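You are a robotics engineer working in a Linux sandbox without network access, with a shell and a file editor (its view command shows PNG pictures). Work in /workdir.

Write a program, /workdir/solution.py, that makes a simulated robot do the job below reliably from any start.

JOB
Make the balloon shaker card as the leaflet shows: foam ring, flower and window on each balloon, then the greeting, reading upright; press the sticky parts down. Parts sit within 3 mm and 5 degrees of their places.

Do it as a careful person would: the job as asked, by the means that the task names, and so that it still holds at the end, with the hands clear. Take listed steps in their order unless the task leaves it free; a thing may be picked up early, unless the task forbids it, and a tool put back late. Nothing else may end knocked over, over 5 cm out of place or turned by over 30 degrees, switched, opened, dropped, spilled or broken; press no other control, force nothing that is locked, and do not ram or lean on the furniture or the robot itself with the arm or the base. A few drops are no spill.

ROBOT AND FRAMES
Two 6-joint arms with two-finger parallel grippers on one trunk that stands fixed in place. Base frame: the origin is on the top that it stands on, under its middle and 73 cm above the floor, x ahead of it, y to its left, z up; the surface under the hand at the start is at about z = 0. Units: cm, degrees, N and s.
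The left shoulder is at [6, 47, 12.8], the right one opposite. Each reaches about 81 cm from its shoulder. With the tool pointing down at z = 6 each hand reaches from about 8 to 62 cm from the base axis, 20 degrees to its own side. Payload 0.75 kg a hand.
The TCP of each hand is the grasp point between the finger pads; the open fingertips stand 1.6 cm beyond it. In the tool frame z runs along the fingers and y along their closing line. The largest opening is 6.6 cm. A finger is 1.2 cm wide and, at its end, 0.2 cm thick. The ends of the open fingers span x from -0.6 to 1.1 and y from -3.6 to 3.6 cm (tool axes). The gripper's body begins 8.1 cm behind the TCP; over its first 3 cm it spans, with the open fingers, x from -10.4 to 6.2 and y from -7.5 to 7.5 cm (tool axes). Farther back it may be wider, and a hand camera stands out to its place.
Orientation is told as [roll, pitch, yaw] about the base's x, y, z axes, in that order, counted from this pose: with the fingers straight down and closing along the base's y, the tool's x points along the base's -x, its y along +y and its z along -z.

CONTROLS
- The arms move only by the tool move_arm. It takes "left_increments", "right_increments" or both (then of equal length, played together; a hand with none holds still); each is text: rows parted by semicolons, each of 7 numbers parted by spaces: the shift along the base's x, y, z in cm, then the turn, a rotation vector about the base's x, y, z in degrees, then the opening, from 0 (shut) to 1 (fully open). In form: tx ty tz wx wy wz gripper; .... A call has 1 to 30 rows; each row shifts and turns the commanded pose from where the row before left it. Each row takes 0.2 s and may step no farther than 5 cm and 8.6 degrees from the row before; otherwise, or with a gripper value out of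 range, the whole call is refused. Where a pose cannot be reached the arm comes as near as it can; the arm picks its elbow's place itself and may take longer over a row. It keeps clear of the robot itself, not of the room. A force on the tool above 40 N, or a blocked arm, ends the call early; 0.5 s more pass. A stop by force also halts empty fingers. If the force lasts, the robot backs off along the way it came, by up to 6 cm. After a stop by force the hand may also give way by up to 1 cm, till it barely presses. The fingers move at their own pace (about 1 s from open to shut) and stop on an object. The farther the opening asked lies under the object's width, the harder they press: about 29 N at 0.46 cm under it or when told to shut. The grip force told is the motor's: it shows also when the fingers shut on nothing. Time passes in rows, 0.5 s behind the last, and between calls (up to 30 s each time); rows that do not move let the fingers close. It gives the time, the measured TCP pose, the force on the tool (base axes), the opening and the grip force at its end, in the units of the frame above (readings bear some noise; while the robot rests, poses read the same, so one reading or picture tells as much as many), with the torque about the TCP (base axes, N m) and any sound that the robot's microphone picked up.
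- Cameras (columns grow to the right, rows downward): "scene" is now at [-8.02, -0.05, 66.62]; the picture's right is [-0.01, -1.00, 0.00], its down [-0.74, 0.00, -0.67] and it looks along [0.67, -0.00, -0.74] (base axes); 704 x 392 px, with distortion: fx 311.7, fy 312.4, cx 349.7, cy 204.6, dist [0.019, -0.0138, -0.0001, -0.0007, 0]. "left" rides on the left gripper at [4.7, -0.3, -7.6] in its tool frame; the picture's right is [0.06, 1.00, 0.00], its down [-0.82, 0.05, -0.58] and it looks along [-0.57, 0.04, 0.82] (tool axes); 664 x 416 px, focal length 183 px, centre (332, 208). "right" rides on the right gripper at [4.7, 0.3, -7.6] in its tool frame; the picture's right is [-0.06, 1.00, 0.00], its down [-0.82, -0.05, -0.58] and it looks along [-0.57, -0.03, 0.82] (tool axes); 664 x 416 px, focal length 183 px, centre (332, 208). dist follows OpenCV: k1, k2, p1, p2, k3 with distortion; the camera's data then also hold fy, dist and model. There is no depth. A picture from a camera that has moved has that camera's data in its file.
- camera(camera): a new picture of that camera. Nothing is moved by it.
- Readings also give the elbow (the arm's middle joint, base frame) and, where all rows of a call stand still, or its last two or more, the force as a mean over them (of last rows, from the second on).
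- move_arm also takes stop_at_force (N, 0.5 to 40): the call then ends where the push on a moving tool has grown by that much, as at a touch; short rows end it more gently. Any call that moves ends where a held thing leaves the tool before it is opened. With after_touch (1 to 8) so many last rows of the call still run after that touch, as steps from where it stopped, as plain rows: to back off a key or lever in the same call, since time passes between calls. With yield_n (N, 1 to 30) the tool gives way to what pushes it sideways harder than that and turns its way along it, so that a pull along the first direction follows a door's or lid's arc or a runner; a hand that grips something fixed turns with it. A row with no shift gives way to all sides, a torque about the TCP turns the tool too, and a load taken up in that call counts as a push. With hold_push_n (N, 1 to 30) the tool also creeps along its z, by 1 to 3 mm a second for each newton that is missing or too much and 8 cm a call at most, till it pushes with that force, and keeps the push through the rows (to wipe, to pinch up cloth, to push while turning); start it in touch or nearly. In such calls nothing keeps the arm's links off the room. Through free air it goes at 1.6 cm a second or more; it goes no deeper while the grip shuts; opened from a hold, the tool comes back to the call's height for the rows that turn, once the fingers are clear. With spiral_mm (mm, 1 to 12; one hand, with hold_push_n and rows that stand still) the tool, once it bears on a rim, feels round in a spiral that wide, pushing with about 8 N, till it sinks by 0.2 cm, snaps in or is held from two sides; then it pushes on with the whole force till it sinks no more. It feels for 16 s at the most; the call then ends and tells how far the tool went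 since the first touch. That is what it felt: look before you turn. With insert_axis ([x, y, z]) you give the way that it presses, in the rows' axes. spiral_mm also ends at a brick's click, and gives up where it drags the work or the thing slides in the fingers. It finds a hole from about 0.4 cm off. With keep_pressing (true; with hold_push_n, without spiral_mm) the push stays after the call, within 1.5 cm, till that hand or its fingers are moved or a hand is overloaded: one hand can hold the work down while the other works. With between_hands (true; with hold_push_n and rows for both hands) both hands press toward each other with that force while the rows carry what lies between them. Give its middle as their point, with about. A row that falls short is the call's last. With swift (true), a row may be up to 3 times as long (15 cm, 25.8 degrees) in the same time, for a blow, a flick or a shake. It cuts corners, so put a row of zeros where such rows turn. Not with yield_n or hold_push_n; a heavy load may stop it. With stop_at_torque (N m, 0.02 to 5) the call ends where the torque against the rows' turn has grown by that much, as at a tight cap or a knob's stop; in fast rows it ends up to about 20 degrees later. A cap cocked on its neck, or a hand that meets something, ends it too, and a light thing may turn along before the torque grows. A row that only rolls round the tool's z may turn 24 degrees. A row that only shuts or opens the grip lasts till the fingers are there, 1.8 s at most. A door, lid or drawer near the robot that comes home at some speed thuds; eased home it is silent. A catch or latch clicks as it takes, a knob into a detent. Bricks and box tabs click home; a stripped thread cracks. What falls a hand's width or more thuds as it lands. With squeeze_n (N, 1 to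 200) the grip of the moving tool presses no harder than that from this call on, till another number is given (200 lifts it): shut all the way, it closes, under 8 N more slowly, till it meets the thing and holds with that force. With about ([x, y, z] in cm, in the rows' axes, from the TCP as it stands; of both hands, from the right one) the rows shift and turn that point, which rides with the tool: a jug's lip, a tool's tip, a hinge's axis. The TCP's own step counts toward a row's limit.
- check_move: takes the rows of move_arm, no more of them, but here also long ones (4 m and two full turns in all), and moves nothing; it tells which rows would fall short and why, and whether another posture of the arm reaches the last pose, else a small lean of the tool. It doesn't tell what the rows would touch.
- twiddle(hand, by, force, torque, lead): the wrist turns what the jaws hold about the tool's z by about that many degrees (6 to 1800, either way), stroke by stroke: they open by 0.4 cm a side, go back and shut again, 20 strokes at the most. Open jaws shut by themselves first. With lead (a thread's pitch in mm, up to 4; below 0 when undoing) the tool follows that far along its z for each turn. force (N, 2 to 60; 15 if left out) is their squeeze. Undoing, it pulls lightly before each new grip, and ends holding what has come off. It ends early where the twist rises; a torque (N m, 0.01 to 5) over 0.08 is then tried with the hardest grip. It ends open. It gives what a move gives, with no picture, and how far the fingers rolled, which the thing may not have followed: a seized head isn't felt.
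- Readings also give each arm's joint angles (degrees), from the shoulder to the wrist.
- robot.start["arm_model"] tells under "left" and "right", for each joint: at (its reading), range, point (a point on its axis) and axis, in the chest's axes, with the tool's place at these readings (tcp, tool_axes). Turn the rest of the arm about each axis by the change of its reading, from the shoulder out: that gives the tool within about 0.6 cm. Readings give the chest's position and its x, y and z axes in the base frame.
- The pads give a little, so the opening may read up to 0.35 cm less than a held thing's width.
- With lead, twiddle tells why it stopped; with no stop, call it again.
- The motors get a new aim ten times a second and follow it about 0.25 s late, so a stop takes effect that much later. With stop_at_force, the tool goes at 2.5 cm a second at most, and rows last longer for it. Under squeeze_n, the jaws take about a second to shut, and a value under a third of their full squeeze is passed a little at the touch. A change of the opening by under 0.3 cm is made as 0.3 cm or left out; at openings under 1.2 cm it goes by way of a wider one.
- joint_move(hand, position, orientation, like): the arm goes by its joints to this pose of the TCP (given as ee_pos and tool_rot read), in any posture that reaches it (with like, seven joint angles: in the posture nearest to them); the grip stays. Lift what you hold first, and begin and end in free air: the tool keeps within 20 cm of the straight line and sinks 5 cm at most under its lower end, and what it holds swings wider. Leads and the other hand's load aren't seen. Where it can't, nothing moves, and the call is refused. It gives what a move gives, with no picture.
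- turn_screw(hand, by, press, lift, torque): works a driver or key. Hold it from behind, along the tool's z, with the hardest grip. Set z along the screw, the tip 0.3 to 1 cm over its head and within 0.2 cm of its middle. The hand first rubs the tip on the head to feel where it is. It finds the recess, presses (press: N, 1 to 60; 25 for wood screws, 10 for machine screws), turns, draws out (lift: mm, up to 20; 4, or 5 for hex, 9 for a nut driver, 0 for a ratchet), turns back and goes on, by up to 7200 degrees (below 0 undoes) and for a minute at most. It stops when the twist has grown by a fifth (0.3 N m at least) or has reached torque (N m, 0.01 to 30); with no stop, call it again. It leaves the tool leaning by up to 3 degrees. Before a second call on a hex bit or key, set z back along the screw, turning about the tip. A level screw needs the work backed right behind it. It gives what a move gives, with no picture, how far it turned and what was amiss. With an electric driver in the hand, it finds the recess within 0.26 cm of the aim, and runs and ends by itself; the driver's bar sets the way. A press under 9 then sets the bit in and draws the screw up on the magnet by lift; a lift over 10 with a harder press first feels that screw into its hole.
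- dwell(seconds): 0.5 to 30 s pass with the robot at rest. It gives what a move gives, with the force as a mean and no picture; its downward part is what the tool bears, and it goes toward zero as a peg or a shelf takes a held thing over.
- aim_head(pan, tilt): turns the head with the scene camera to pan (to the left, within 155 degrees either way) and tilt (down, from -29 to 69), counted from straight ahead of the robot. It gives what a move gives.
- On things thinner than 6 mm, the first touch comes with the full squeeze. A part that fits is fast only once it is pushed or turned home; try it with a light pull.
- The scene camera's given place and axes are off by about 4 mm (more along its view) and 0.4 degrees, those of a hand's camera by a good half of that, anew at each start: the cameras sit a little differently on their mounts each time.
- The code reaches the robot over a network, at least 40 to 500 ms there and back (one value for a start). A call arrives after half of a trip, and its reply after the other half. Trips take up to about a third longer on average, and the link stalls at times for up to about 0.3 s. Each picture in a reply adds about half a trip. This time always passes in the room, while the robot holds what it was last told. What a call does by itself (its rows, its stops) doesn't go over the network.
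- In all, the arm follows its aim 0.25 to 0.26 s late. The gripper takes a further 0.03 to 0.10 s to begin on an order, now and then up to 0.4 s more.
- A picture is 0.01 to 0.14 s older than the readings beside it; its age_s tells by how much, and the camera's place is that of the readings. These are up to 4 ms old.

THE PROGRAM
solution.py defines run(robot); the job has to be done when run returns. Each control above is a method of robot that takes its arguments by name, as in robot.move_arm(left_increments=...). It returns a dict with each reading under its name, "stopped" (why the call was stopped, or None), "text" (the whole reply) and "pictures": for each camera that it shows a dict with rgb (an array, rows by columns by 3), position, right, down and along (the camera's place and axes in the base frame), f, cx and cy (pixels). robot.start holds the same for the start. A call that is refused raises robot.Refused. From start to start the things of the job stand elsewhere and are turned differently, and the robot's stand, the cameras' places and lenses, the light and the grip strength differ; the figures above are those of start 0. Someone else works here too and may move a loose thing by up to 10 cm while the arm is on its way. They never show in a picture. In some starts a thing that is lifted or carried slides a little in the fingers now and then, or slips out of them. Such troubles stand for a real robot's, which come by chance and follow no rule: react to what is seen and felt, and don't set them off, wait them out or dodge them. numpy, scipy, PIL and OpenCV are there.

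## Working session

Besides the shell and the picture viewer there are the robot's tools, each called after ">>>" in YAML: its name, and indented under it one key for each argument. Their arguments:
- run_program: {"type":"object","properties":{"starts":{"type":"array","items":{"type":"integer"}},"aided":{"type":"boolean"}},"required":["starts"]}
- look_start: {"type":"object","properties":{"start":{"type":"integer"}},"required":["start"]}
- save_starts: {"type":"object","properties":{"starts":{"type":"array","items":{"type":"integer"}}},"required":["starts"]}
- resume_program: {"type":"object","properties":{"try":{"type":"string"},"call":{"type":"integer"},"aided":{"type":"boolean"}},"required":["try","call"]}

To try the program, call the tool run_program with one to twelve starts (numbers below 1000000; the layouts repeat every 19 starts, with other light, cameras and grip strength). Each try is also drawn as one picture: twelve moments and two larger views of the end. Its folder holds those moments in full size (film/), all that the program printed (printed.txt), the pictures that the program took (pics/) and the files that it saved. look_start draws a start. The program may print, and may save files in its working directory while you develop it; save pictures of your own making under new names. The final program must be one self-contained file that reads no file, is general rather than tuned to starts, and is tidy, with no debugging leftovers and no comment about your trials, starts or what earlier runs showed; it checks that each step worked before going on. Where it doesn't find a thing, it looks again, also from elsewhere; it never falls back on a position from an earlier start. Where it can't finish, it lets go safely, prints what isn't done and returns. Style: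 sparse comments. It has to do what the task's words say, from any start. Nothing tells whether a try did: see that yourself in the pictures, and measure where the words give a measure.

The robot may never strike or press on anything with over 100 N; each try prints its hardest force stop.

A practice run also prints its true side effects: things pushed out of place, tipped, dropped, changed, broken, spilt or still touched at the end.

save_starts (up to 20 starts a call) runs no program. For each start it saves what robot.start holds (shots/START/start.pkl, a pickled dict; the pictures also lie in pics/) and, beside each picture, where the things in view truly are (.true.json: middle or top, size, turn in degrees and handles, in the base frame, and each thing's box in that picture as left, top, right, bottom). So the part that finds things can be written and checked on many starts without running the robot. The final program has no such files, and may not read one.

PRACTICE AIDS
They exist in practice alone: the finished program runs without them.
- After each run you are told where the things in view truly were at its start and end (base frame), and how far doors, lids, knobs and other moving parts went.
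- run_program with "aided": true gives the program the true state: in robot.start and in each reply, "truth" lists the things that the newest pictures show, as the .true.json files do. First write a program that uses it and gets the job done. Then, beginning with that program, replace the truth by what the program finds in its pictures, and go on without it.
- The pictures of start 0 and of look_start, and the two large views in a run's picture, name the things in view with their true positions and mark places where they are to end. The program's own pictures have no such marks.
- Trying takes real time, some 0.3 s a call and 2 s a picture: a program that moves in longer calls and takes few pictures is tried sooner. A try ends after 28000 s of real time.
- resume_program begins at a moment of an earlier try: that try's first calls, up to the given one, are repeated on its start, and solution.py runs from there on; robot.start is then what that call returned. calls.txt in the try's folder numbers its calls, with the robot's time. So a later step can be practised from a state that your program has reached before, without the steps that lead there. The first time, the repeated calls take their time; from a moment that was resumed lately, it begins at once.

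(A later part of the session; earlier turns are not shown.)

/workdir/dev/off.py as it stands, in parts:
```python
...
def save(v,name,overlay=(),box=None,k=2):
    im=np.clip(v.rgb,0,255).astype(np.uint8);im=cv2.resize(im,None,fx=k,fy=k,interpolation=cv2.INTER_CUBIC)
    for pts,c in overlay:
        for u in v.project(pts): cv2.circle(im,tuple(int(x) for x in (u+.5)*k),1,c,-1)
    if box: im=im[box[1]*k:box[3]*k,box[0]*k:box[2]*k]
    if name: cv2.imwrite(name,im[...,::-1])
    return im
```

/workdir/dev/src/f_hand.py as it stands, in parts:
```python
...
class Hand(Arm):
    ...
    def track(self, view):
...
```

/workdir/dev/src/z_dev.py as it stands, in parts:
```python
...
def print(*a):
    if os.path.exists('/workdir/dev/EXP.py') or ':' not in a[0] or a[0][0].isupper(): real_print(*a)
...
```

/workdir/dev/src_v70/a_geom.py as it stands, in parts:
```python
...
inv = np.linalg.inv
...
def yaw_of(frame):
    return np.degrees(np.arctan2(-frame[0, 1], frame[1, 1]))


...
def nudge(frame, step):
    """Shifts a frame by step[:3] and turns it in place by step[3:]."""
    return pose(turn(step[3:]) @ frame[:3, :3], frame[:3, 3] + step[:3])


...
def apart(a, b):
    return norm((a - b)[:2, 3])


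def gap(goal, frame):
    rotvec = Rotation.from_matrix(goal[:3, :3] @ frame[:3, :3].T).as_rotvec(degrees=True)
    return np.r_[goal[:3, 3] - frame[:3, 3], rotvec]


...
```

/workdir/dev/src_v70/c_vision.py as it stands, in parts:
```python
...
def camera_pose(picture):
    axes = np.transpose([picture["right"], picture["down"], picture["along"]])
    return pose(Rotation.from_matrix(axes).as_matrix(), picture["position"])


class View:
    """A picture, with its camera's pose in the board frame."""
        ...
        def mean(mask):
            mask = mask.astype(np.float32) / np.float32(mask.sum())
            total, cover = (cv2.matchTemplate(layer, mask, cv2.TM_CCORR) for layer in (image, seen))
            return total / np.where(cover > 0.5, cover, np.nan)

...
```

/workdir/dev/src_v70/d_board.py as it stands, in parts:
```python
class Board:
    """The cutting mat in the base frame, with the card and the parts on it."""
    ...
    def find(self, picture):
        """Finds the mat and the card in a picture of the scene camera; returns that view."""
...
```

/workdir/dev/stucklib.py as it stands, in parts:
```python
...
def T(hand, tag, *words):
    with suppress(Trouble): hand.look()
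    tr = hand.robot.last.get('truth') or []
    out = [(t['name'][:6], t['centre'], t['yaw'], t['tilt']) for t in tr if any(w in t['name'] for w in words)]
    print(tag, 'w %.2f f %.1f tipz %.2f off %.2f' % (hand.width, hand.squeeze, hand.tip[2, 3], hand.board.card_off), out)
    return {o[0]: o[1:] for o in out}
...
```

```bash
cd /workdir/dev; cp ../solution.py clean_v76.py; cp -r src src_v76; ls *.txt
```

```text
ARG.txt
QUEUE.txt
VAR.txt
```

>>> run_program:
  starts: [1208,1209,1210,1211,1212,1213,1214,1215,1216,1217,1218,1219]

```text
start 1208: the program ran to its end; ended at 1036 s after 425 calls; force stops 0; side effects: none; picture: runs/076_start1208/film.png
truly, at the start (base frame, cm): large sticky foam ring middle [33.5, 15.5, 2.9], turned -90.0 degrees; gold flower charm middle [25.5, 31.0, 2.8], turned -90.0 degrees; pink balloon window middle [33.5, -23.0, 2.7], turned -90.0 degrees; medium sticky foam ring middle [25.5, -14.5, 2.9], turned -90.0 degrees; purple flower charm middle [33.5, -30.0, 2.8], turned -90.0 degrees; teal balloon window middle [33.5, 24.0, 2.7], turned -90.0 degrees; small sticky foam ring middle [25.5, 23.0, 2.9], turned -90.0 degrees; red flower charm middle [33.5, 31.0, 2.8], turned -90.0 degrees; orange balloon window middle [33.5, -14.5, 2.7], turned -90.0 degrees; blue greeting strip middle [25.5, -25.7, 2.8], turned -90.0 degrees; printed balloon card middle [29.2, 0.5, 1.8], turned -90.0 degrees; shaker card board middle [32.0, 0.5, 1.4], turned -90.0 degrees; shaker card leaflet middle [59.3, -5.4, 13.3], turned -95.0 degrees
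truly, at the end (base frame, cm): large sticky foam ring middle [31.2, 5.8, 2.1], turned -90.0 degrees; gold flower charm middle [31.1, 5.9, 2.0], turned -90.0 degrees; pink balloon window middle [31.2, 5.8, 2.4], turned -89.0 degrees; medium sticky foam ring middle [32.0, -0.3, 2.1], turned -89.0 degrees; purple flower charm middle [32.1, -0.3, 2.0], turned -88.0 degrees; teal balloon window middle [32.1, -0.3, 2.4], turned -93.0 degrees; small sticky foam ring middle [30.7, -5.4, 2.1], turned -91.0 degrees; red flower charm middle [30.6, -5.3, 2.0], turned -91.0 degrees; orange balloon window middle [30.7, -5.2, 2.4], turned -89.0 degrees; blue greeting strip middle [24.8, 0.5, 2.0], turned -90.0 degrees; yellow t-shirt middle [33.5, 51.6, 2.8], its own corners (two of the hem, then the upper outer ends) [[39.8, 49.8, 0.2], [36.9, 58.5, 0.2], [33.9, 61.2, 0.1], [37.9, 43.4, 0.1]], the middle of its top edge [23.5, 53.7, 0.2], 21% lying open
The card is finished.

start 1209: the program ran to its end; ended at 995 s after 410 calls; force stops 0; side effects: none; picture: runs/076_start1209/film.png
truly, at the start (base frame, cm): large sticky foam ring middle [33.5, 15.5, 2.9], turned -90.0 degrees; gold flower charm middle [25.5, 31.0, 2.8], turned -90.0 degrees; pink balloon window middle [33.5, -23.0, 2.7], turned -90.0 degrees; medium sticky foam ring middle [25.5, -14.5, 2.9], turned -90.0 degrees; purple flower charm middle [33.5, -30.0, 2.8], turned -90.0 degrees; teal balloon window middle [33.5, 24.0, 2.7], turned -90.0 degrees; small sticky foam ring middle [25.5, 23.0, 2.9], turned -90.0 degrees; red flower charm middle [33.5, 31.0, 2.8], turned -90.0 degrees; orange balloon window middle [33.5, -14.5, 2.7], turned -90.0 degrees; blue greeting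 strip middle [25.5, -25.7, 2.8], turned -90.0 degrees; printed balloon card middle [29.2, 0.5, 1.8], turned -90.0 degrees; shaker card board middle [32.0, 0.5, 1.4], turned -90.0 degrees; shaker card leaflet middle [59.0, -10.2, 13.3], turned -85.0 degrees
truly, at the end (base frame, cm): large sticky foam ring middle [31.2, 5.8, 2.1], turned -90.0 degrees; gold flower charm middle [31.2, 5.8, 2.0], turned -90.0 degrees; pink balloon window middle [31.2, 5.8, 2.4], turned -89.0 degrees; medium sticky foam ring middle [32.1, -0.2, 2.1], turned -89.0 degrees; purple flower charm middle [32.1, -0.3, 2.0], turned -89.0 degrees; teal balloon window middle [32.1, -0.3, 2.4], turned -91.0 degrees; small sticky foam ring middle [30.6, -5.4, 2.1], turned -90.0 degrees; red flower charm middle [30.7, -5.4, 2.0], turned -91.0 degrees; orange balloon window middle [30.6, -5.3, 2.4], turned -89.0 degrees; blue greeting strip middle [24.8, 0.5, 2.0], turned -90.0 degrees; yellow t-shirt middle [33.5, 51.6, 2.8], its own corners (two of the hem, then the upper outer ends) [[39.8, 49.8, 0.2], [36.9, 58.5, 0.2], [33.9, 61.2, 0.1], [37.9, 43.4, 0.1]], the middle of its top edge [23.5, 53.7, 0.2], 21% lying open; shaker card leaflet middle [59.0, -10.2, 13.3], turned -85.0 degrees
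The card is finished.

start 1210: the program ran to its end; ended at 1053 s after 422 calls; force stops 0; side effects: none; picture: runs/076_start1210/film.png
truly, at the start (base frame, cm): large sticky foam ring middle [33.5, 15.5, 2.9], turned -90.0 degrees; gold flower charm middle [25.5, 31.0, 2.8], turned -90.0 degrees; pink balloon window middle [33.5, -23.0, 2.7], turned -90.0 degrees; medium sticky foam ring middle [25.5, -14.5, 2.9], turned -90.0 degrees; purple flower charm middle [33.5, -30.0, 2.8], turned -90.0 degrees; teal balloon window middle [33.5, 24.0, 2.7], turned -90.0 degrees; small sticky foam ring middle [25.5, 23.0, 2.9], turned -90.0 degrees; red flower charm middle [33.5, 31.0, 2.8], turned -90.0 degrees; orange balloon window middle [33.5, -14.5, 2.7], turned -90.0 degrees; blue greeting strip middle [25.5, -25.7, 2.8], turned -90.0 degrees; printed balloon card middle [29.2, 0.5, 1.8], turned -90.0 degrees; shaker card board middle [32.0, 0.5, 1.4], turned -90.0 degrees; shaker card leaflet middle [56.4, 3.8, 13.3], turned -88.0 degrees
truly, at the end (base frame, cm): large sticky foam ring middle [31.2, 5.8, 2.1], turned -90.0 degrees; gold flower charm middle [31.2, 6.0, 2.0], turned -90.0 degrees; pink balloon window middle [31.1, 5.9, 2.4], turned -90.0 degrees; medium sticky foam ring middle [32.0, -0.1, 2.1], turned -87.0 degrees; purple flower charm middle [32.1, -0.1, 2.0], turned -91.0 degrees; teal balloon window middle [32.1, -0.2, 2.4], turned -91.0 degrees; small sticky foam ring middle [30.6, -5.3, 2.1], turned -90.0 degrees; red flower charm middle [30.7, -5.3, 2.0], turned -90.0 degrees; orange balloon window middle [30.7, -5.3, 2.4], turned -90.0 degrees; blue greeting strip middle [24.8, 0.4, 2.0], turned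 -90.0 degrees; yellow t-shirt middle [33.5, 51.6, 2.8], its own corners (two of the hem, then the upper outer ends) [[39.8, 49.8, 0.2], [36.9, 58.5, 0.2], [33.9, 61.2, 0.1], [37.9, 43.4, 0.1]], the middle of its top edge [23.5, 53.7, 0.2], 21% lying open
The card is finished.

start 1211: the program ran to its end; ended at 1053 s after 424 calls; force stops 0; side effects: none; picture: runs/076_start1211/film.png
truly, at the start (base frame, cm): large sticky foam ring middle [33.5, 15.5, 2.9], turned -90.0 degrees; gold flower charm middle [25.5, 31.0, 2.8], turned -90.0 degrees; pink balloon window middle [33.5, -23.0, 2.7], turned -90.0 degrees; medium sticky foam ring middle [25.5, -14.5, 2.9], turned -90.0 degrees; purple flower charm middle [33.5, -30.0, 2.8], turned -90.0 degrees; teal balloon window middle [33.5, 24.0, 2.7], turned -90.0 degrees; small sticky foam ring middle [25.5, 23.0, 2.9], turned -90.0 degrees; red flower charm middle [33.5, 31.0, 2.8], turned -90.0 degrees; orange balloon window middle [33.5, -14.5, 2.7], turned -90.0 degrees; blue greeting strip middle [25.5, -25.7, 2.8], turned -90.0 degrees; printed balloon card middle [29.2, 0.5, 1.8], turned -90.0 degrees; shaker card board middle [32.0, 0.5, 1.4], turned -90.0 degrees; shaker card leaflet middle [59.6, -2.1, 13.3], turned -89.0 degrees
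truly, at the end (base frame, cm): large sticky foam ring middle [31.2, 5.9, 2.1], turned -91.0 degrees; gold flower charm middle [31.2, 6.0, 2.0], turned -90.0 degrees; pink balloon window middle [31.1, 5.8, 2.4], turned -89.0 degrees; medium sticky foam ring middle [32.1, -0.1, 2.1], turned -90.0 degrees; purple flower charm middle [32.1, -0.1, 2.0], turned -90.0 degrees; teal balloon window middle [32.2, -0.3, 2.4], turned -91.0 degrees; small sticky foam ring middle [30.7, -5.3, 2.1], turned -91.0 degrees; red flower charm middle [30.6, -5.2, 2.0], turned -93.0 degrees; orange balloon window middle [30.6, -5.3, 2.4], turned -89.0 degrees; blue greeting strip middle [24.7, 0.5, 2.0], turned -90.0 degrees; yellow t-shirt middle [33.5, 51.6, 2.8], its own corners (two of the hem, then the upper outer ends) [[39.8, 49.8, 0.2], [36.9, 58.5, 0.2], [33.9, 61.2, 0.1], [37.9, 43.4, 0.1]], the middle of its top edge [23.5, 53.7, 0.2], 21% lying open
The card is finished.

start 1212: the program ran to its end; ended at 937 s after 401 calls; force stops 0; side effects: none; picture: runs/076_start1212/film.png
truly, at the start (base frame, cm): large sticky foam ring middle [33.5, 10.5, 2.9], turned -90.0 degrees; gold flower charm middle [25.5, 26.0, 2.8], turned -90.0 degrees; pink balloon window middle [33.5, -28.0, 2.7], turned -90.0 degrees; medium sticky foam ring middle [25.5, -19.5, 2.9], turned -90.0 degrees; purple flower charm middle [33.5, -35.0, 2.8], turned -90.0 degrees; teal balloon window middle [33.5, 19.0, 2.7], turned -90.0 degrees; small sticky foam ring middle [25.5, 18.0, 2.9], turned -90.0 degrees; red flower charm middle [33.5, 26.0, 2.8], turned -90.0 degrees; orange balloon window middle [33.5, -19.5, 2.7], turned -90.0 degrees; blue greeting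 strip middle [25.5, -30.7, 2.8], turned -90.0 degrees; printed balloon card middle [29.2, -4.5, 1.8], turned -90.0 degrees; shaker card board middle [32.0, -4.5, 1.4], turned -90.0 degrees; shaker card leaflet middle [59.6, 3.4, 13.3], turned -89.0 degrees
truly, at the end (base frame, cm): large sticky foam ring middle [31.1, 0.9, 2.1], turned -92.0 degrees; gold flower charm middle [31.2, 0.9, 2.0], turned -90.0 degrees; pink balloon window middle [31.2, 0.9, 2.4], turned -89.0 degrees; medium sticky foam ring middle [32.0, -5.2, 2.1], turned -90.0 degrees; purple flower charm middle [32.1, -5.3, 2.0], turned -90.0 degrees; teal balloon window middle [32.1, -5.3, 2.4], turned -91.0 degrees; small sticky foam ring middle [30.6, -10.4, 2.1], turned -91.0 degrees; red flower charm middle [30.7, -10.4, 2.0], turned -90.0 degrees; orange balloon window middle [30.7, -10.4, 2.4], turned -89.0 degrees; blue greeting strip middle [24.8, -4.5, 2.0], turned -90.0 degrees; yellow t-shirt middle [33.5, 46.6, 2.8], its own corners (two of the hem, then the upper outer ends) [[39.8, 44.8, 0.2], [36.9, 53.5, 0.2], [33.9, 56.2, 0.1], [37.9, 38.4, 0.1]], the middle of its top edge [23.5, 48.7, 0.2], 21% lying open; printed balloon card middle [29.2, -4.5, 1.8], turned -90.0 degrees; shaker card board middle [32.0, -4.5, 1.4], turned -90.0 degrees
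The card is finished.

start 1213: the program ran to its end; ended at 1112 s after 485 calls; force stops 0; side effects: none; picture: runs/076_start1213/film.png
truly, at the start (base frame, cm): large sticky foam ring middle [33.5, 15.5, 2.9], turned -90.0 degrees; gold flower charm middle [25.5, 31.0, 2.8], turned -90.0 degrees; pink balloon window middle [33.5, -23.0, 2.7], turned -90.0 degrees; medium sticky foam ring middle [25.5, -14.5, 2.9], turned -90.0 degrees; purple flower charm middle [33.5, -30.0, 2.8], turned -90.0 degrees; teal balloon window middle [33.5, 24.0, 2.7], turned -90.0 degrees; small sticky foam ring middle [25.5, 23.0, 2.9], turned -90.0 degrees; red flower charm middle [33.5, 31.0, 2.8], turned -90.0 degrees; orange balloon window middle [33.5, -14.5, 2.7], turned -90.0 degrees; blue greeting strip middle [25.5, -25.7, 2.8], turned -90.0 degrees; printed balloon card middle [29.2, 0.5, 1.8], turned -90.0 degrees; shaker card board middle [32.0, 0.5, 1.4], turned -90.0 degrees; shaker card leaflet middle [59.2, 2.5, 13.3], turned -92.0 degrees
truly, at the end (base frame, cm): large sticky foam ring middle [30.4, 6.3, 2.1], turned -95.0 degrees; gold flower charm middle [30.3, 6.3, 2.0], turned -89.0 degrees; pink balloon window middle [30.3, 6.4, 2.4], turned -88.0 degrees; medium sticky foam ring middle [31.4, 0.3, 2.1], turned -88.0 degrees; purple flower charm middle [31.3, 0.2, 2.0], turned -89.0 degrees; teal balloon window middle [31.4, 0.2, 2.4], turned -89.0 degrees; small sticky foam ring middle [30.1, -4.8, 2.1], turned -89.0 degrees; red flower charm middle [30.0, -4.8, 2.0], turned -90.0 degrees; orange balloon window middle [30.0, -4.9, 2.4], turned -88.0 degrees; blue greeting strip middle [24.1, 0.8, 2.0], turned -89.0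 degrees; yellow t-shirt middle [33.5, 51.6, 2.8], its own corners (two of the hem, then the upper outer ends) [[39.8, 49.8, 0.2], [36.9, 58.5, 0.2], [33.9, 61.2, 0.1], [37.9, 43.4, 0.1]], the middle of its top edge [23.5, 53.7, 0.2], 21% lying open
large ring: the left camera does not show the fingers clearly
large ring: it has slipped from the fingers
The card is finished.

start 1214: the program ran to its end; ended at 1044 s after 380 calls; force stops 0; side effects: none; picture: runs/076_start1214/film.png
truly, at the start (base frame, cm): large sticky foam ring middle [33.5, 5.5, 2.9], turned -90.0 degrees; gold flower charm middle [25.5, 21.0, 2.8], turned -90.0 degrees; pink balloon window middle [33.5, -33.0, 2.7], turned -90.0 degrees; medium sticky foam ring middle [25.5, -24.5, 2.9], turned -90.0 degrees; purple flower charm middle [33.5, -40.0, 2.8], turned -90.0 degrees; teal balloon window middle [33.5, 14.0, 2.7], turned -90.0 degrees; small sticky foam ring middle [25.5, 13.0, 2.9], turned -90.0 degrees; red flower charm middle [33.5, 21.0, 2.8], turned -90.0 degrees; orange balloon window middle [33.5, -24.5, 2.7], turned -90.0 degrees; blue greeting strip middle [25.5, -35.7, 2.8], turned -90.0 degrees; yellow t-shirt middle [33.5, 41.6, 2.8], its own corners (two of the hem, then the upper outer ends) [[39.8, 39.8, 0.2], [36.9, 48.5, 0.2], [33.9, 51.2, 0.1], [37.9, 33.4, 0.1]], the middle of its top edge [23.5, 43.7, 0.2], 21% lying open; printed balloon card middle [29.2, -9.5, 1.8], turned -90.0 degrees; shaker card board middle [32.0, -9.5, 1.4], turned -90.0 degrees; die sandwich leaflet middle [60.9, 78.6, 13.3], turned -90.0 degrees
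truly, at the end (base frame, cm): large sticky foam ring middle [31.1, -4.2, 2.1], turned -91.0 degrees; gold flower charm middle [31.1, -4.1, 2.0], turned -92.0 degrees; pink balloon window middle [31.2, -4.2, 2.4], turned -90.0 degrees; medium sticky foam ring middle [32.1, -10.2, 2.1], turned -90.0 degrees; purple flower charm middle [32.1, -10.3, 2.0], turned -89.0 degrees; teal balloon window middle [32.1, -10.2, 2.4], turned -93.0 degrees; small sticky foam ring middle [30.7, -15.3, 2.1], turned -90.0 degrees; red flower charm middle [30.7, -15.5, 2.0], turned -92.0 degrees; orange balloon window middle [30.6, -15.3, 2.4], turned -89.0 degrees; blue greeting strip middle [24.8, -9.5, 2.0], turned -91.0 degrees; yellow t-shirt middle [33.5, 41.6, 2.8], its own corners (two of the hem, then the upper outer ends) [[39.8, 39.8, 0.2], [36.9, 48.5, 0.2], [33.9, 51.2, 0.1], [37.9, 33.4, 0.1]], the middle of its top edge [23.5, 43.7, 0.2], 21% lying open; printed balloon card middle [29.2, -9.5, 1.8], turned -90.0 degrees; shaker card board middle [32.0, -9.5, 1.4], turned -90.0 degrees
The card is finished.

start 1215: the program ran to its end; ended at 1074 s after 458 calls; force stops 0; side effects: none; picture: runs/076_start1215/film.png
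truly, at the start (base frame, cm): large sticky foam ring middle [33.5, 5.5, 2.9], turned -90.0 degrees; gold flower charm middle [25.5, 21.0, 2.8], turned -90.0 degrees; pink balloon window middle [33.5, -33.0, 2.7], turned -90.0 degrees; medium sticky foam ring middle [25.5, -24.5, 2.9], turned -90.0 degrees; purple flower charm middle [33.5, -40.0, 2.8], turned -90.0 degrees; teal balloon window middle [33.5, 14.0, 2.7], turned -90.0 degrees; small sticky foam ring middle [25.5, 13.0, 2.9], turned -90.0 degrees; red flower charm middle [33.5, 21.0, 2.8], turned -90.0 degrees; orange balloon window middle [33.5, -24.5, 2.7], turned -90.0 degrees; blue greeting strip middle [25.5, -35.7, 2.8], turned -90.0 degrees; yellow t-shirt middle [33.5, 41.6, 2.8], its own corners (two of the hem, then the upper outer ends) [[39.8, 39.8, 0.2], [36.9, 48.5, 0.2], [33.9, 51.2, 0.1], [37.9, 33.4, 0.1]], the middle of its top edge [23.5, 43.7, 0.2], 21% lying open; printed balloon card middle [29.2, -9.5, 1.8], turned -90.0 degrees; die sandwich leaflet middle [60.8, 78.6, 13.3], turned -90.0 degrees; shaker card board middle [32.0, -9.5, 1.4], turned -90.0 degrees; shaker card leaflet middle [58.8, -10.2, 13.3], turned -85.0 degrees
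truly, at the end (base frame, cm): large sticky foam ring middle [31.3, -4.2, 2.1], turned -91.0 degrees; gold flower charm middle [31.2, -4.2, 2.0], turned -90.0 degrees; pink balloon window middle [31.1, -4.1, 2.4], turned 162.0 degrees; medium sticky foam ring middle [32.1, -10.2, 2.1], turned -89.0 degrees; purple flower charm middle [32.1, -10.2, 2.0], turned -88.0 degrees; teal balloon window middle [32.1, -10.1, 2.4], turned -94.0 degrees; small sticky foam ring middle [30.7, -15.2, 2.1], turned -89.0 degrees; red flower charm middle [30.6, -15.2, 2.0], turned -90.0 degrees; orange balloon window middle [30.7, -15.3, 2.4], turned -88.0 degrees; blue greeting strip middle [24.8, -9.4, 2.0], turned -90.0 degrees; yellow t-shirt middle [33.5, 41.6, 2.8], its own corners (two of the hem, then the upper outer ends) [[39.8, 39.8, 0.2], [36.9, 48.5, 0.2], [33.9, 51.2, 0.1], [37.9, 33.4, 0.1]], the middle of its top edge [23.5, 43.7, 0.2], 21% lying open; printed balloon card middle [29.2, -9.5, 1.8], turned -90.0 degrees; shaker card board middle [32.0, -9.5, 1.4], turned -90.0 degrees; shaker card leaflet middle [58.8, -10.2, 13.3], turned -85.0 degrees
large ring: it has slipped from the fingers
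pink window: it is not where it was expected
pink window: it has slipped from the fingers
The card is finished.

start 1216: the program ran to its end; ended at 999 s after 410 calls; force stops 0; side effects: none; picture: runs/076_start1216/film.png
truly, at the start (base frame, cm): large sticky foam ring middle [33.5, 15.5, 2.9], turned -90.0 degrees; gold flower charm middle [25.5, 31.0, 2.8], turned -90.0 degrees; pink balloon window middle [33.5, -23.0, 2.7], turned -90.0 degrees; medium sticky foam ring middle [25.5, -14.5, 2.9], turned -90.0 degrees; purple flower charm middle [33.5, -30.0, 2.8], turned -90.0 degrees; teal balloon window middle [33.5, 24.0, 2.7], turned -90.0 degrees; small sticky foam ring middle [25.5, 23.0, 2.9], turned -90.0 degrees; red flower charm middle [33.5, 31.0, 2.8], turned -90.0 degrees; orange balloon window middle [33.5, -14.5, 2.7], turned -90.0 degrees; blue greeting strip middle [25.5, -25.7, 2.8], turned -90.0 degrees; printed balloon card middle [29.2, 0.5, 1.8], turned -90.0 degrees; shaker card board middle [32.0, 0.5, 1.4], turned -90.0 degrees; shaker card leaflet middle [59.2, -0.8, 13.3], turned -82.0 degrees
truly, at the end (base frame, cm): large sticky foam ring middle [31.2, 5.9, 2.1], turned -92.0 degrees; gold flower charm middle [31.3, 5.9, 2.0], turned -90.0 degrees; pink balloon window middle [31.1, 5.8, 2.4], turned -89.0 degrees; medium sticky foam ring middle [32.1, -0.2, 2.1], turned -90.0 degrees; purple flower charm middle [32.2, -0.2, 2.0], turned -89.0 degrees; teal balloon window middle [32.2, -0.2, 2.4], turned -90.0 degrees; small sticky foam ring middle [30.8, -5.3, 2.1], turned -90.0 degrees; red flower charm middle [30.8, -5.3, 2.0], turned -90.0 degrees; orange balloon window middle [30.7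, -5.4, 2.4], turned -89.0 degrees; blue greeting strip middle [24.8, 0.5, 2.0], turned -90.0 degrees; yellow t-shirt middle [33.5, 51.6, 2.8], its own corners (two of the hem, then the upper outer ends) [[39.8, 49.8, 0.2], [36.9, 58.5, 0.2], [33.9, 61.2, 0.1], [37.9, 43.4, 0.1]], the middle of its top edge [23.5, 53.7, 0.2], 21% lying open
The card is finished.

start 1217: the program ran to its end; ended at 1115 s after 429 calls; force stops 0; side effects: none; picture: runs/076_start1217/film.png
truly, at the start (base frame, cm): large sticky foam ring middle [33.5, 15.5, 2.9], turned -90.0 degrees; gold flower charm middle [25.5, 31.0, 2.8], turned -90.0 degrees; pink balloon window middle [33.5, -23.0, 2.7], turned -90.0 degrees; medium sticky foam ring middle [25.5, -14.5, 2.9], turned -90.0 degrees; purple flower charm middle [33.5, -30.0, 2.8], turned -90.0 degrees; teal balloon window middle [33.5, 24.0, 2.7], turned -90.0 degrees; small sticky foam ring middle [25.5, 23.0, 2.9], turned -90.0 degrees; red flower charm middle [33.5, 31.0, 2.8], turned -90.0 degrees; orange balloon window middle [33.5, -14.5, 2.7], turned -90.0 degrees; blue greeting strip middle [25.5, -25.7, 2.8], turned -90.0 degrees; printed balloon card middle [29.2, 0.5, 1.8], turned -90.0 degrees; shaker card board middle [32.0, 0.5, 1.4], turned -90.0 degrees; shaker card leaflet middle [58.3, -4.8, 13.3], turned -83.0 degrees
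truly, at the end (base frame, cm): large sticky foam ring middle [31.1, 5.9, 2.1], turned -90.0 degrees; gold flower charm middle [31.1, 5.8, 2.0], turned -90.0 degrees; pink balloon window middle [31.1, 5.8, 2.4], turned -90.0 degrees; medium sticky foam ring middle [32.1, -0.1, 2.1], turned -90.0 degrees; purple flower charm middle [32.1, -0.2, 2.0], turned -90.0 degrees; teal balloon window middle [32.2, -0.2, 2.4], turned -91.0 degrees; small sticky foam ring middle [30.7, -5.4, 2.1], turned -90.0 degrees; red flower charm middle [30.7, -5.4, 2.0], turned -90.0 degrees; orange balloon window middle [30.6, -5.4, 2.4], turned -89.0 degrees; blue greeting strip middle [24.9, 0.5, 2.0], turned -90.0 degrees; yellow t-shirt middle [33.5, 51.6, 2.8], its own corners (two of the hem, then the upper outer ends) [[39.8, 49.8, 0.2], [36.9, 58.5, 0.2], [33.9, 61.2, 0.1], [37.9, 43.4, 0.1]], the middle of its top edge [23.5, 53.7, 0.2], 21% lying open
The card is finished.

start 1218: the program ran to its end; ended at 1022 s after 431 calls; force stops 0; side effects: none; picture: runs/076_start1218/film.png
truly, at the start (base frame, cm): large sticky foam ring middle [33.5, 15.5, 2.9], turned -90.0 degrees; gold flower charm middle [25.5, 31.0, 2.8], turned -90.0 degrees; pink balloon window middle [33.5, -23.0, 2.7], turned -90.0 degrees; medium sticky foam ring middle [25.5, -14.5, 2.9], turned -90.0 degrees; purple flower charm middle [33.5, -30.0, 2.8], turned -90.0 degrees; teal balloon window middle [33.5, 24.0, 2.7], turned -90.0 degrees; small sticky foam ring middle [25.5, 23.0, 2.9], turned -90.0 degrees; red flower charm middle [33.5, 31.0, 2.8], turned -90.0 degrees; orange balloon window middle [33.5, -14.5, 2.7], turned -90.0 degrees; blue greeting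 strip middle [25.5, -25.7, 2.8], turned -90.0 degrees; printed balloon card middle [29.2, 0.5, 1.8], turned -90.0 degrees; shaker card board middle [32.0, 0.5, 1.4], turned -90.0 degrees; shaker card leaflet middle [59.0, 8.0, 13.3], turned -82.0 degrees
truly, at the end (base frame, cm): large sticky foam ring middle [31.2, 5.8, 2.1], turned -90.0 degrees; gold flower charm middle [31.2, 5.9, 2.0], turned -90.0 degrees; pink balloon window middle [31.2, 5.8, 2.4], turned -89.0 degrees; medium sticky foam ring middle [32.1, -0.1, 2.1], turned -89.0 degrees; purple flower charm middle [32.1, -0.1, 2.0], turned -90.0 degrees; teal balloon window middle [32.1, -0.2, 2.4], turned -90.0 degrees; small sticky foam ring middle [30.7, -5.3, 2.1], turned -90.0 degrees; red flower charm middle [30.7, -5.2, 2.0], turned -90.0 degrees; orange balloon window middle [30.6, -5.3, 2.4], turned -89.0 degrees; blue greeting strip middle [24.8, 0.5, 2.0], turned -90.0 degrees; yellow t-shirt middle [33.5, 51.6, 2.8], its own corners (two of the hem, then the upper outer ends) [[39.8, 49.8, 0.2], [36.9, 58.5, 0.2], [33.9, 61.2, 0.1], [37.9, 43.4, 0.1]], the middle of its top edge [23.5, 53.7, 0.2], 21% lying open
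The card is finished.

start 1219: the program ran to its end; ended at 954 s after 398 calls; force stops 0; side effects: none; picture: runs/076_start1219/film.png
truly, at the start (base frame, cm): large sticky foam ring middle [33.5, 5.5, 2.9], turned -90.0 degrees; gold flower charm middle [25.5, 21.0, 2.8], turned -90.0 degrees; pink balloon window middle [33.5, -33.0, 2.7], turned -90.0 degrees; medium sticky foam ring middle [25.5, -24.5, 2.9], turned -90.0 degrees; purple flower charm middle [33.5, -40.0, 2.8], turned -90.0 degrees; teal balloon window middle [33.5, 14.0, 2.7], turned -90.0 degrees; small sticky foam ring middle [25.5, 13.0, 2.9], turned -90.0 degrees; red flower charm middle [33.5, 21.0, 2.8], turned -90.0 degrees; orange balloon window middle [33.5, -24.5, 2.7], turned -90.0 degrees; blue greeting strip middle [25.5, -35.7, 2.8], turned -90.0 degrees; yellow t-shirt middle [33.5, 41.6, 2.8], its own corners (two of the hem, then the upper outer ends) [[39.8, 39.8, 0.2], [36.9, 48.5, 0.2], [33.9, 51.2, 0.1], [37.9, 33.4, 0.1]], the middle of its top edge [23.5, 43.7, 0.2], 21% lying open; printed balloon card middle [29.2, -9.5, 1.8], turned -90.0 degrees; shaker card board middle [32.0, -9.5, 1.4], turned -90.0 degrees; die sandwich leaflet middle [60.9, 78.6, 13.3], turned -90.0 degrees
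truly, at the end (base frame, cm): large sticky foam ring middle [31.2, -4.2, 2.1], turned -92.0 degrees; gold flower charm middle [31.2, -4.2, 2.0], turned -91.0 degrees; pink balloon window middle [31.2, -4.2, 2.4], turned -89.0 degrees; medium sticky foam ring middle [32.2, -10.2, 2.1], turned -87.0 degrees; purple flower charm middle [32.1, -10.3, 2.0], turned -90.0 degrees; teal balloon window middle [32.1, -10.2, 2.4], turned -91.0 degrees; small sticky foam ring middle [30.6, -15.3, 2.1], turned -90.0 degrees; red flower charm middle [30.6, -15.5, 2.0], turned -91.0 degrees; orange balloon window middle [30.6, -15.3, 2.4], turned -86.0 degrees; blue greeting strip middle [24.7, -9.5, 2.0], turned -90.0 degrees; yellow t-shirt middle [33.5, 41.6, 2.8], its own corners (two of the hem, then the upper outer ends) [[39.8, 39.8, 0.2], [36.9, 48.5, 0.2], [33.9, 51.2, 0.1], [37.9, 33.4, 0.1]], the middle of its top edge [23.5, 43.7, 0.2], 21% lying open; printed balloon card middle [29.2, -9.5, 1.8], turned -90.0 degrees; shaker card board middle [32.0, -9.5, 1.4], turned -90.0 degrees
The card is finished.
```

View /workdir/runs/076_start1213/film.png

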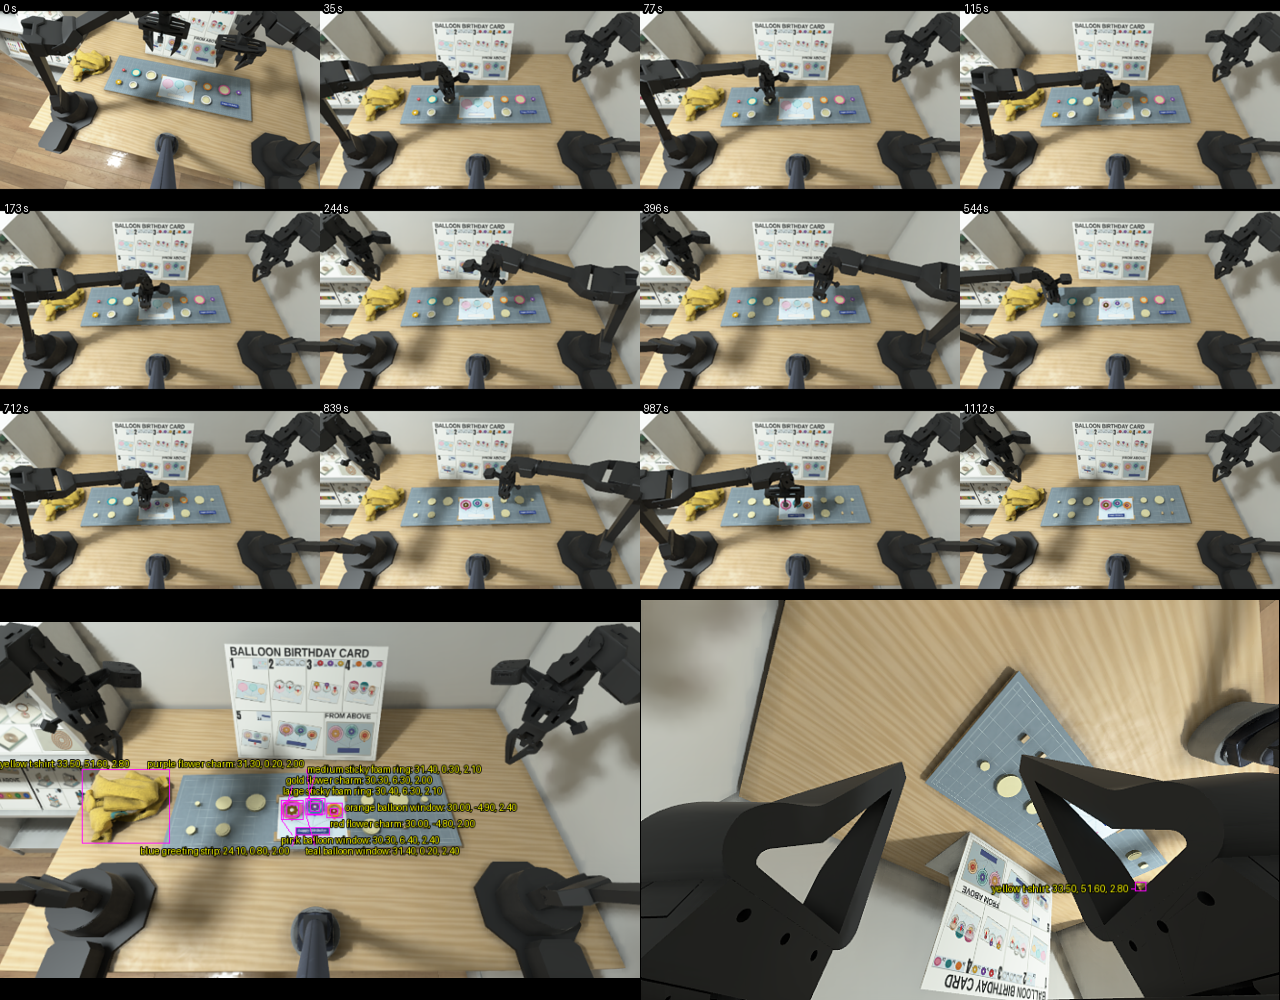

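```bash
cd /workdir/dev; cat rp.py; echo; ls ../runs/076_start1213 ../runs/076_start1213/film; ls ../runs/076_start1213/pics | head -60 | tr '\n' ' '; head -70 ../runs/076_start1213/calls.txt | cut -c1-170
```

```text
# offline replay of a clean try: where does a part lie on the card in each hand picture?
import sys,json,glob,os
exec(open(os.environ.get('SRC','/workdir/dev/clean_v70.py')).read())
np.set_printoptions(precision=2,suppress=True,linewidth=200)
def load(f):
    d=json.load(open(f)); d['rgb']=cv2.imread(f[:-4]+'png')[...,::-1]; return d
run,name=sys.argv[1:3]; a,b=map(int,sys.argv[3:5])
B=Board(); P={p.name:p for p in B.parts}; part=P[name]; err={}
for f in sorted(glob.glob(f'../runs/{run}/pics/*.json')):
    n,side=os.path.basename(f)[:-5].split('_'); n=int(n)
    if n==0 or n>b: continue
    pic=load(f)
    if side=='scene':
        if B.card is None: B.find(pic)
        continue
    read=inv(B.frame)@camera_pose(pic)
    v=View(pic,nudge(read,err.get(side,np.zeros(6))))
    dark=cv2.dilate(cv2.morphologyEx((v.rgb.mean(-1)<45).astype(np.uint8),cv2.MORPH_OPEN,np.ones((3,3),np.uint8)),np.ones((7,7),np.uint8))
    v.free=(1-dark).astype(np.uint8)
    try: B.track(v)
    except Trouble as t: print(n,side,t); continue
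    err[side]=gap(v.camera,read)
    if n<a or apart(v.camera,B.home(part))>13: continue
    g,s=find_part(v,part,B.home(part)[:3,3],(.8,.8),10.)
    fit,share=fit_part(v,part,on_petals(v,part,g),LEVEL_PRIOR)
    print(n,side,'cam z %.1f'%v.camera[2,3],'off',(fit-B.home(part))[:2,3],'share %.2f'%share,'card',B.card[:2,3])

../runs/076_start1213:
calls.txt
film
film.png
pics
printed.txt
solution.py

../runs/076_start1213/film:
00_0s.png
01_35s.png
02_77s.png
03_115s.png
04_173s.png
05_244s.png
06_396s.png
07_544s.png
08_712s.png
09_839s.png
10_987s.png
11_1112s.png
000_left.json 000_left.png 000_right.json 000_right.png 000_scene.json 000_scene.png 004_scene.json 004_scene.png 008_left.json 008_left.png 013_left.json 013_left.png 017_left.json 017_left.png 019_left.json 019_left.png 021_left.json 021_left.png 027_left.json 027_left.png 030_left.json 030_left.png 034_left.json 034_left.png 043_left.json 043_left.png 047_left.json 047_left.png 050_left.json 050_left.png 054_left.json 054_left.png 056_left.json 056_left.png 064_left.json 064_left.png 067_left.json 067_left.png 071_left.json 071_left.png 074_left.json 074_left.png 078_left.json 078_left.png 083_left.json 083_left.png 120_right.json 120_right.png 123_right.json 123_right.png 125_right.json 125_right.png 133_right.json 133_right.png 136_right.json 136_right.png 138_right.json 138_right.png 141_right.json 141_right.png 1 1.9 s joint_move
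2 3.7 s joint_move
3 4.9 s aim_head
4 5.0 s camera
5 10.0 s move_arm
6 11.0 s move_arm
7 11.1 s camera
8 12.1 s move_arm
9 15.1 s move_arm
10 16.1 s move_arm
11 16.1 s camera
12 20.1 s move_arm
13 21.1 s move_arm
14 21.1 s camera
15 22.4 s move_arm
16 22.5 s camera
17 25.5 s move_arm
18 25.5 s camera
19 28.3 s move_arm
20 29.8 s move_arm
21 30.7 s move_arm
22 31.5 s joint_move
23 31.6 s camera
24 35.3 s move_arm
25 35.4 s camera
26 38.9 s move_arm
27 42.0 s move_arm
28 42.1 s camera
29 45.4 s move_arm
30 48.4 s move_arm
31 49.6 s move_arm
32 52.5 s move_arm
33 55.7 s move_arm
34 56.9 s move_arm
35 57.0 s camera
36 60.6 s move_arm
37 61.6 s move_arm
38 61.7 s camera
39 65.4 s move_arm
40 66.4 s move_arm
41 66.5 s camera
42 69.3 s move_arm
43 70.2 s move_arm
44 70.3 s camera
45 73.5 s move_arm
46 73.5 s camera
47 76.5 s move_arm
48 78.9 s move_arm
49 81.4 s move_arm
50 83.2 s move_arm
51 86.5 s move_arm
52 86.6 s camera
53 90.0 s move_arm
54 90.1 s camera
55 93.2 s move_arm
56 95.6 s move_arm
57 95.6 s camera
58 98.2 s move_arm
59 100.5 s move_arm
60 100.6 s camera
61 101.9 s move_arm
62 104.9 s move_arm
63 104.9 s camera
64 108.3 s move_arm
65 110.7 s move_arm
66 111.8 s move_arm
67 111.9 s camera
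68 114.8 s move_arm
69 117.1 s move_arm
70 119.5 s move_arm
```

```bash
cd /workdir/dev; sed -n 70,125p ../runs/076_start1213/calls.txt | tr '\n' ';' | cut -c1-1500; echo; python3 - <<'E'
from PIL import Image, ImageDraw
import glob,os
fs=sorted(glob.glob('/workdir/runs/076_start1213/pics/*_left.png'))[1:21]
W,H=440,276
im=Image.new('RGB',(W*4,H*5))
for i,f in enumerate(fs):
    t=Image.open(f).resize((W,H)); ImageDraw.Draw(t).text((4,4),os.path.basename(f),fill=(255,255,0)); im.paste(t,((i%4)*W,(i//4)*H))
im.save('/tmp/m1213.png')
print([os.path.basename(f) for f in sorted(glob.glob('/workdir/runs/076_start1213/pics/*.png'))][-14:])
E
SRC=/workdir/dev/clean_v76.py python3 rp.py 076_start1213 "large ring" 0 130
```

```text
70 119.5 s move_arm;71 122.0 s move_arm;72 124.5 s move_arm;73 127.1 s move_arm;74 129.6 s move_arm;75 132.2 s move_arm;76 134.8 s move_arm;77 137.3 s move_arm;78 139.9 s move_arm;79 142.5 s move_arm;80 145.1 s move_arm;81 147.6 s move_arm;82 150.2 s move_arm;83 152.8 s move_arm;84 155.3 s move_arm;85 157.9 s move_arm;86 160.5 s move_arm;87 173.0 s dwell;88 179.6 s move_arm;89 182.4 s move_arm;90 185.2 s move_arm;91 188.3 s move_arm;92 189.9 s joint_move;93 193.9 s move_arm;94 194.8 s move_arm;95 194.9 s camera;96 198.0 s move_arm;97 199.2 s move_arm;98 199.4 s camera;99 202.5 s move_arm;100 202.6 s camera;101 205.3 s move_arm;102 207.7 s move_arm;103 210.3 s move_arm;104 212.2 s move_arm;105 213.4 s move_arm;106 214.1 s joint_move;107 214.2 s camera;108 217.7 s move_arm;109 217.8 s camera;110 221.7 s move_arm;111 221.8 s camera;112 224.9 s move_arm;113 227.5 s move_arm;114 227.5 s camera;115 230.3 s move_arm;116 232.6 s move_arm;117 232.7 s camera;118 234.5 s move_arm;119 237.5 s move_arm;120 237.6 s camera;121 240.7 s move_arm;122 243.8 s move_arm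;123 245.5 s joint_move;124 250.6 s move_arm;125 251.9 s move_arm;

['476_right.png', '480_right.png', '482_right.png', '485_right.png', '490_right.png', '493_right.png', '502_left.png', '513_left.png', '520_right.png', '523_right.png', '529_left.png', '532_left.png', '535_left.png', '537_left.png']
34 left cam z 16.0 off [0.14 0.81] share 0.06 card [-2.8   0.01]
43 left cam z 14.8 off [ 0.59 -0.06] share 0.10 card [-2.8  0. ]
47 left cam z 15.1 off [ 0.31 -0.56] share 0.19 card [-2.8  0. ]
67 left cam z 14.8 off [ 0.55 -0.28] share 0.19 card [-2.8   0.01]
71 left cam z 11.8 off [ 0.22 -0.21] share 0.25 card [-2.79  0.01]
74 left cam z 11.3 off [ 0.05 -0.14] share 0.43 card [-2.8   0.01]
78 left cam z 13.6 off [ 0.02 -0.03] share 0.62 card [-2.83 -0.01]
83 left cam z 12.8 off [ 0. -0.] share 0.70 card [-2.83 -0.01]
```

View /tmp/m1213.png

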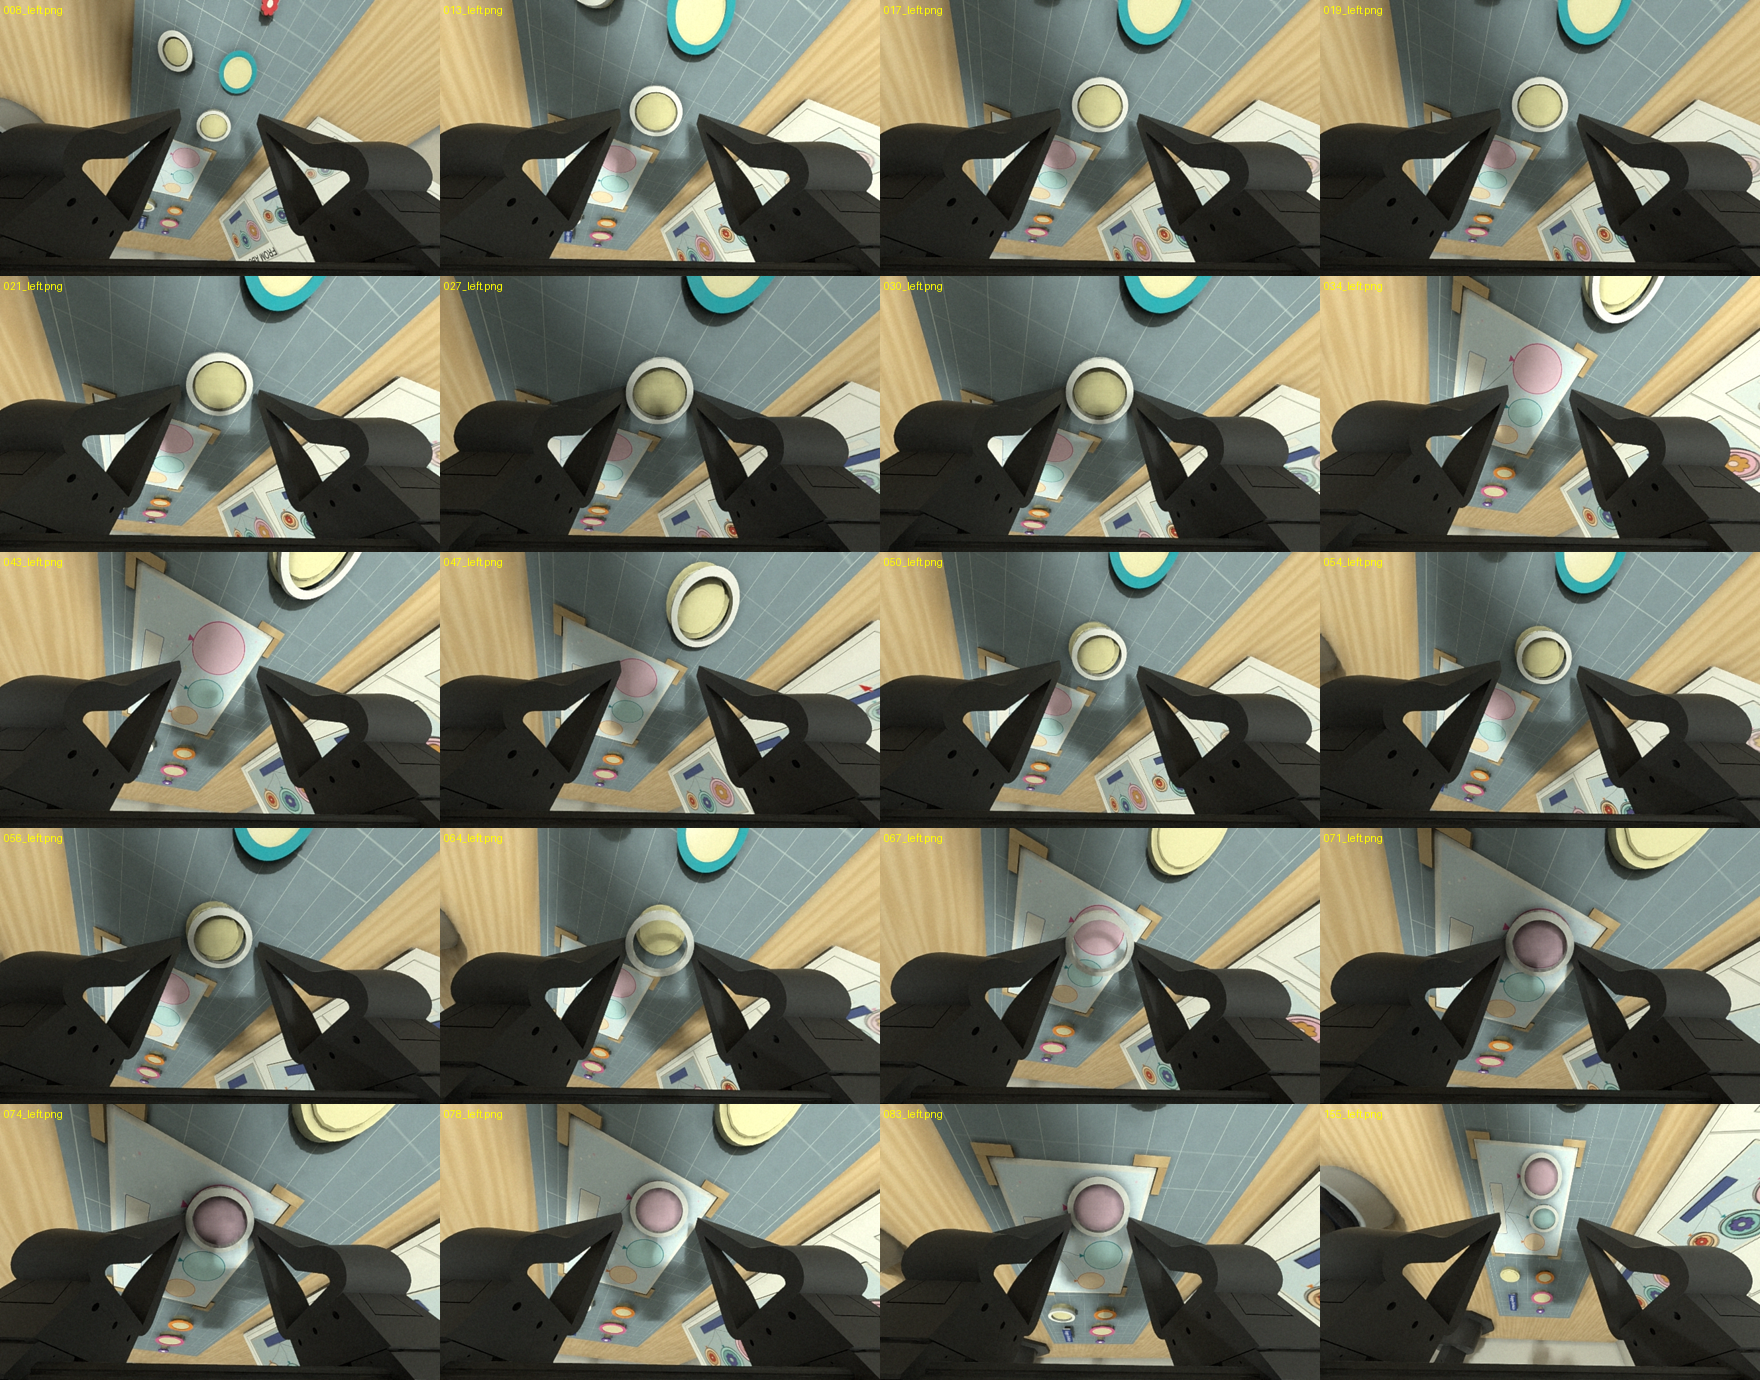

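```bash
cd /workdir/dev; cat > rc.py <<'E'
import sys,json,glob,os
exec(open('/workdir/dev/clean_v76.py').read())
np.set_printoptions(precision=2,suppress=True,linewidth=200)
def load(f):
    d=json.load(open(f)); d['rgb']=cv2.imread(f[:-4]+'png')[...,::-1]; return d
run=sys.argv[1]
B=Board(); err={}; last=None
for f in sorted(glob.glob(f'../runs/{run}/pics/*.json')):
    n,side=os.path.basename(f)[:-5].split('_'); n=int(n)
    if n==0: continue
    pic=load(f)
    if side=='scene':
        print(n,'scene')
        if B.card is None: B.find(pic)
        continue
    read=inv(B.frame)@camera_pose(pic)
    v=View(pic,nudge(read,err.get(side,np.zeros(6))))
    dark=cv2.dilate(cv2.morphologyEx((v.rgb.mean(-1)<45).astype(np.uint8),cv2.MORPH_OPEN,np.ones((3,3),np.uint8)),np.ones((7,7),np.uint8))
    v.free=(1-dark).astype(np.uint8)
    try: B.track(v)
    except Trouble as t: print(n,side,t); continue
    err[side]=gap(v.camera,read)
    if last is None or apart(last,B.card)>0.08 or B.card_off:
        print(n,side,'cam',v.camera[:3,3],'card',B.card[:2,3],'%.1f'%yaw_of(B.card),'off %.2f'%B.card_off); last=B.card
E
python3 rc.py 076_start1213
```

```text
4 scene
8 left cam [-1.32 23.89 20.9 ] card [-2.71 -0.03] -0.1 off 0.00
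34 left cam [-2.43  8.68 16.04] card [-2.8   0.01] 0.1 off 0.00
141 right cam [-1.73 -4.42 12.02] card [-2.85  0.07] 0.1 off 0.00
213 right cam [-3.05 -9.52 15.27] card [-2.83 -0.01] -0.1 off 0.00
356 right cam [-3.15 -0.04 11.  ] card [-2.78  0.04] 0.2 off 0.00
458 right cam [-3.07 -9.68 15.11] card [-2.82 -0.04] -0.1 off 0.00
```

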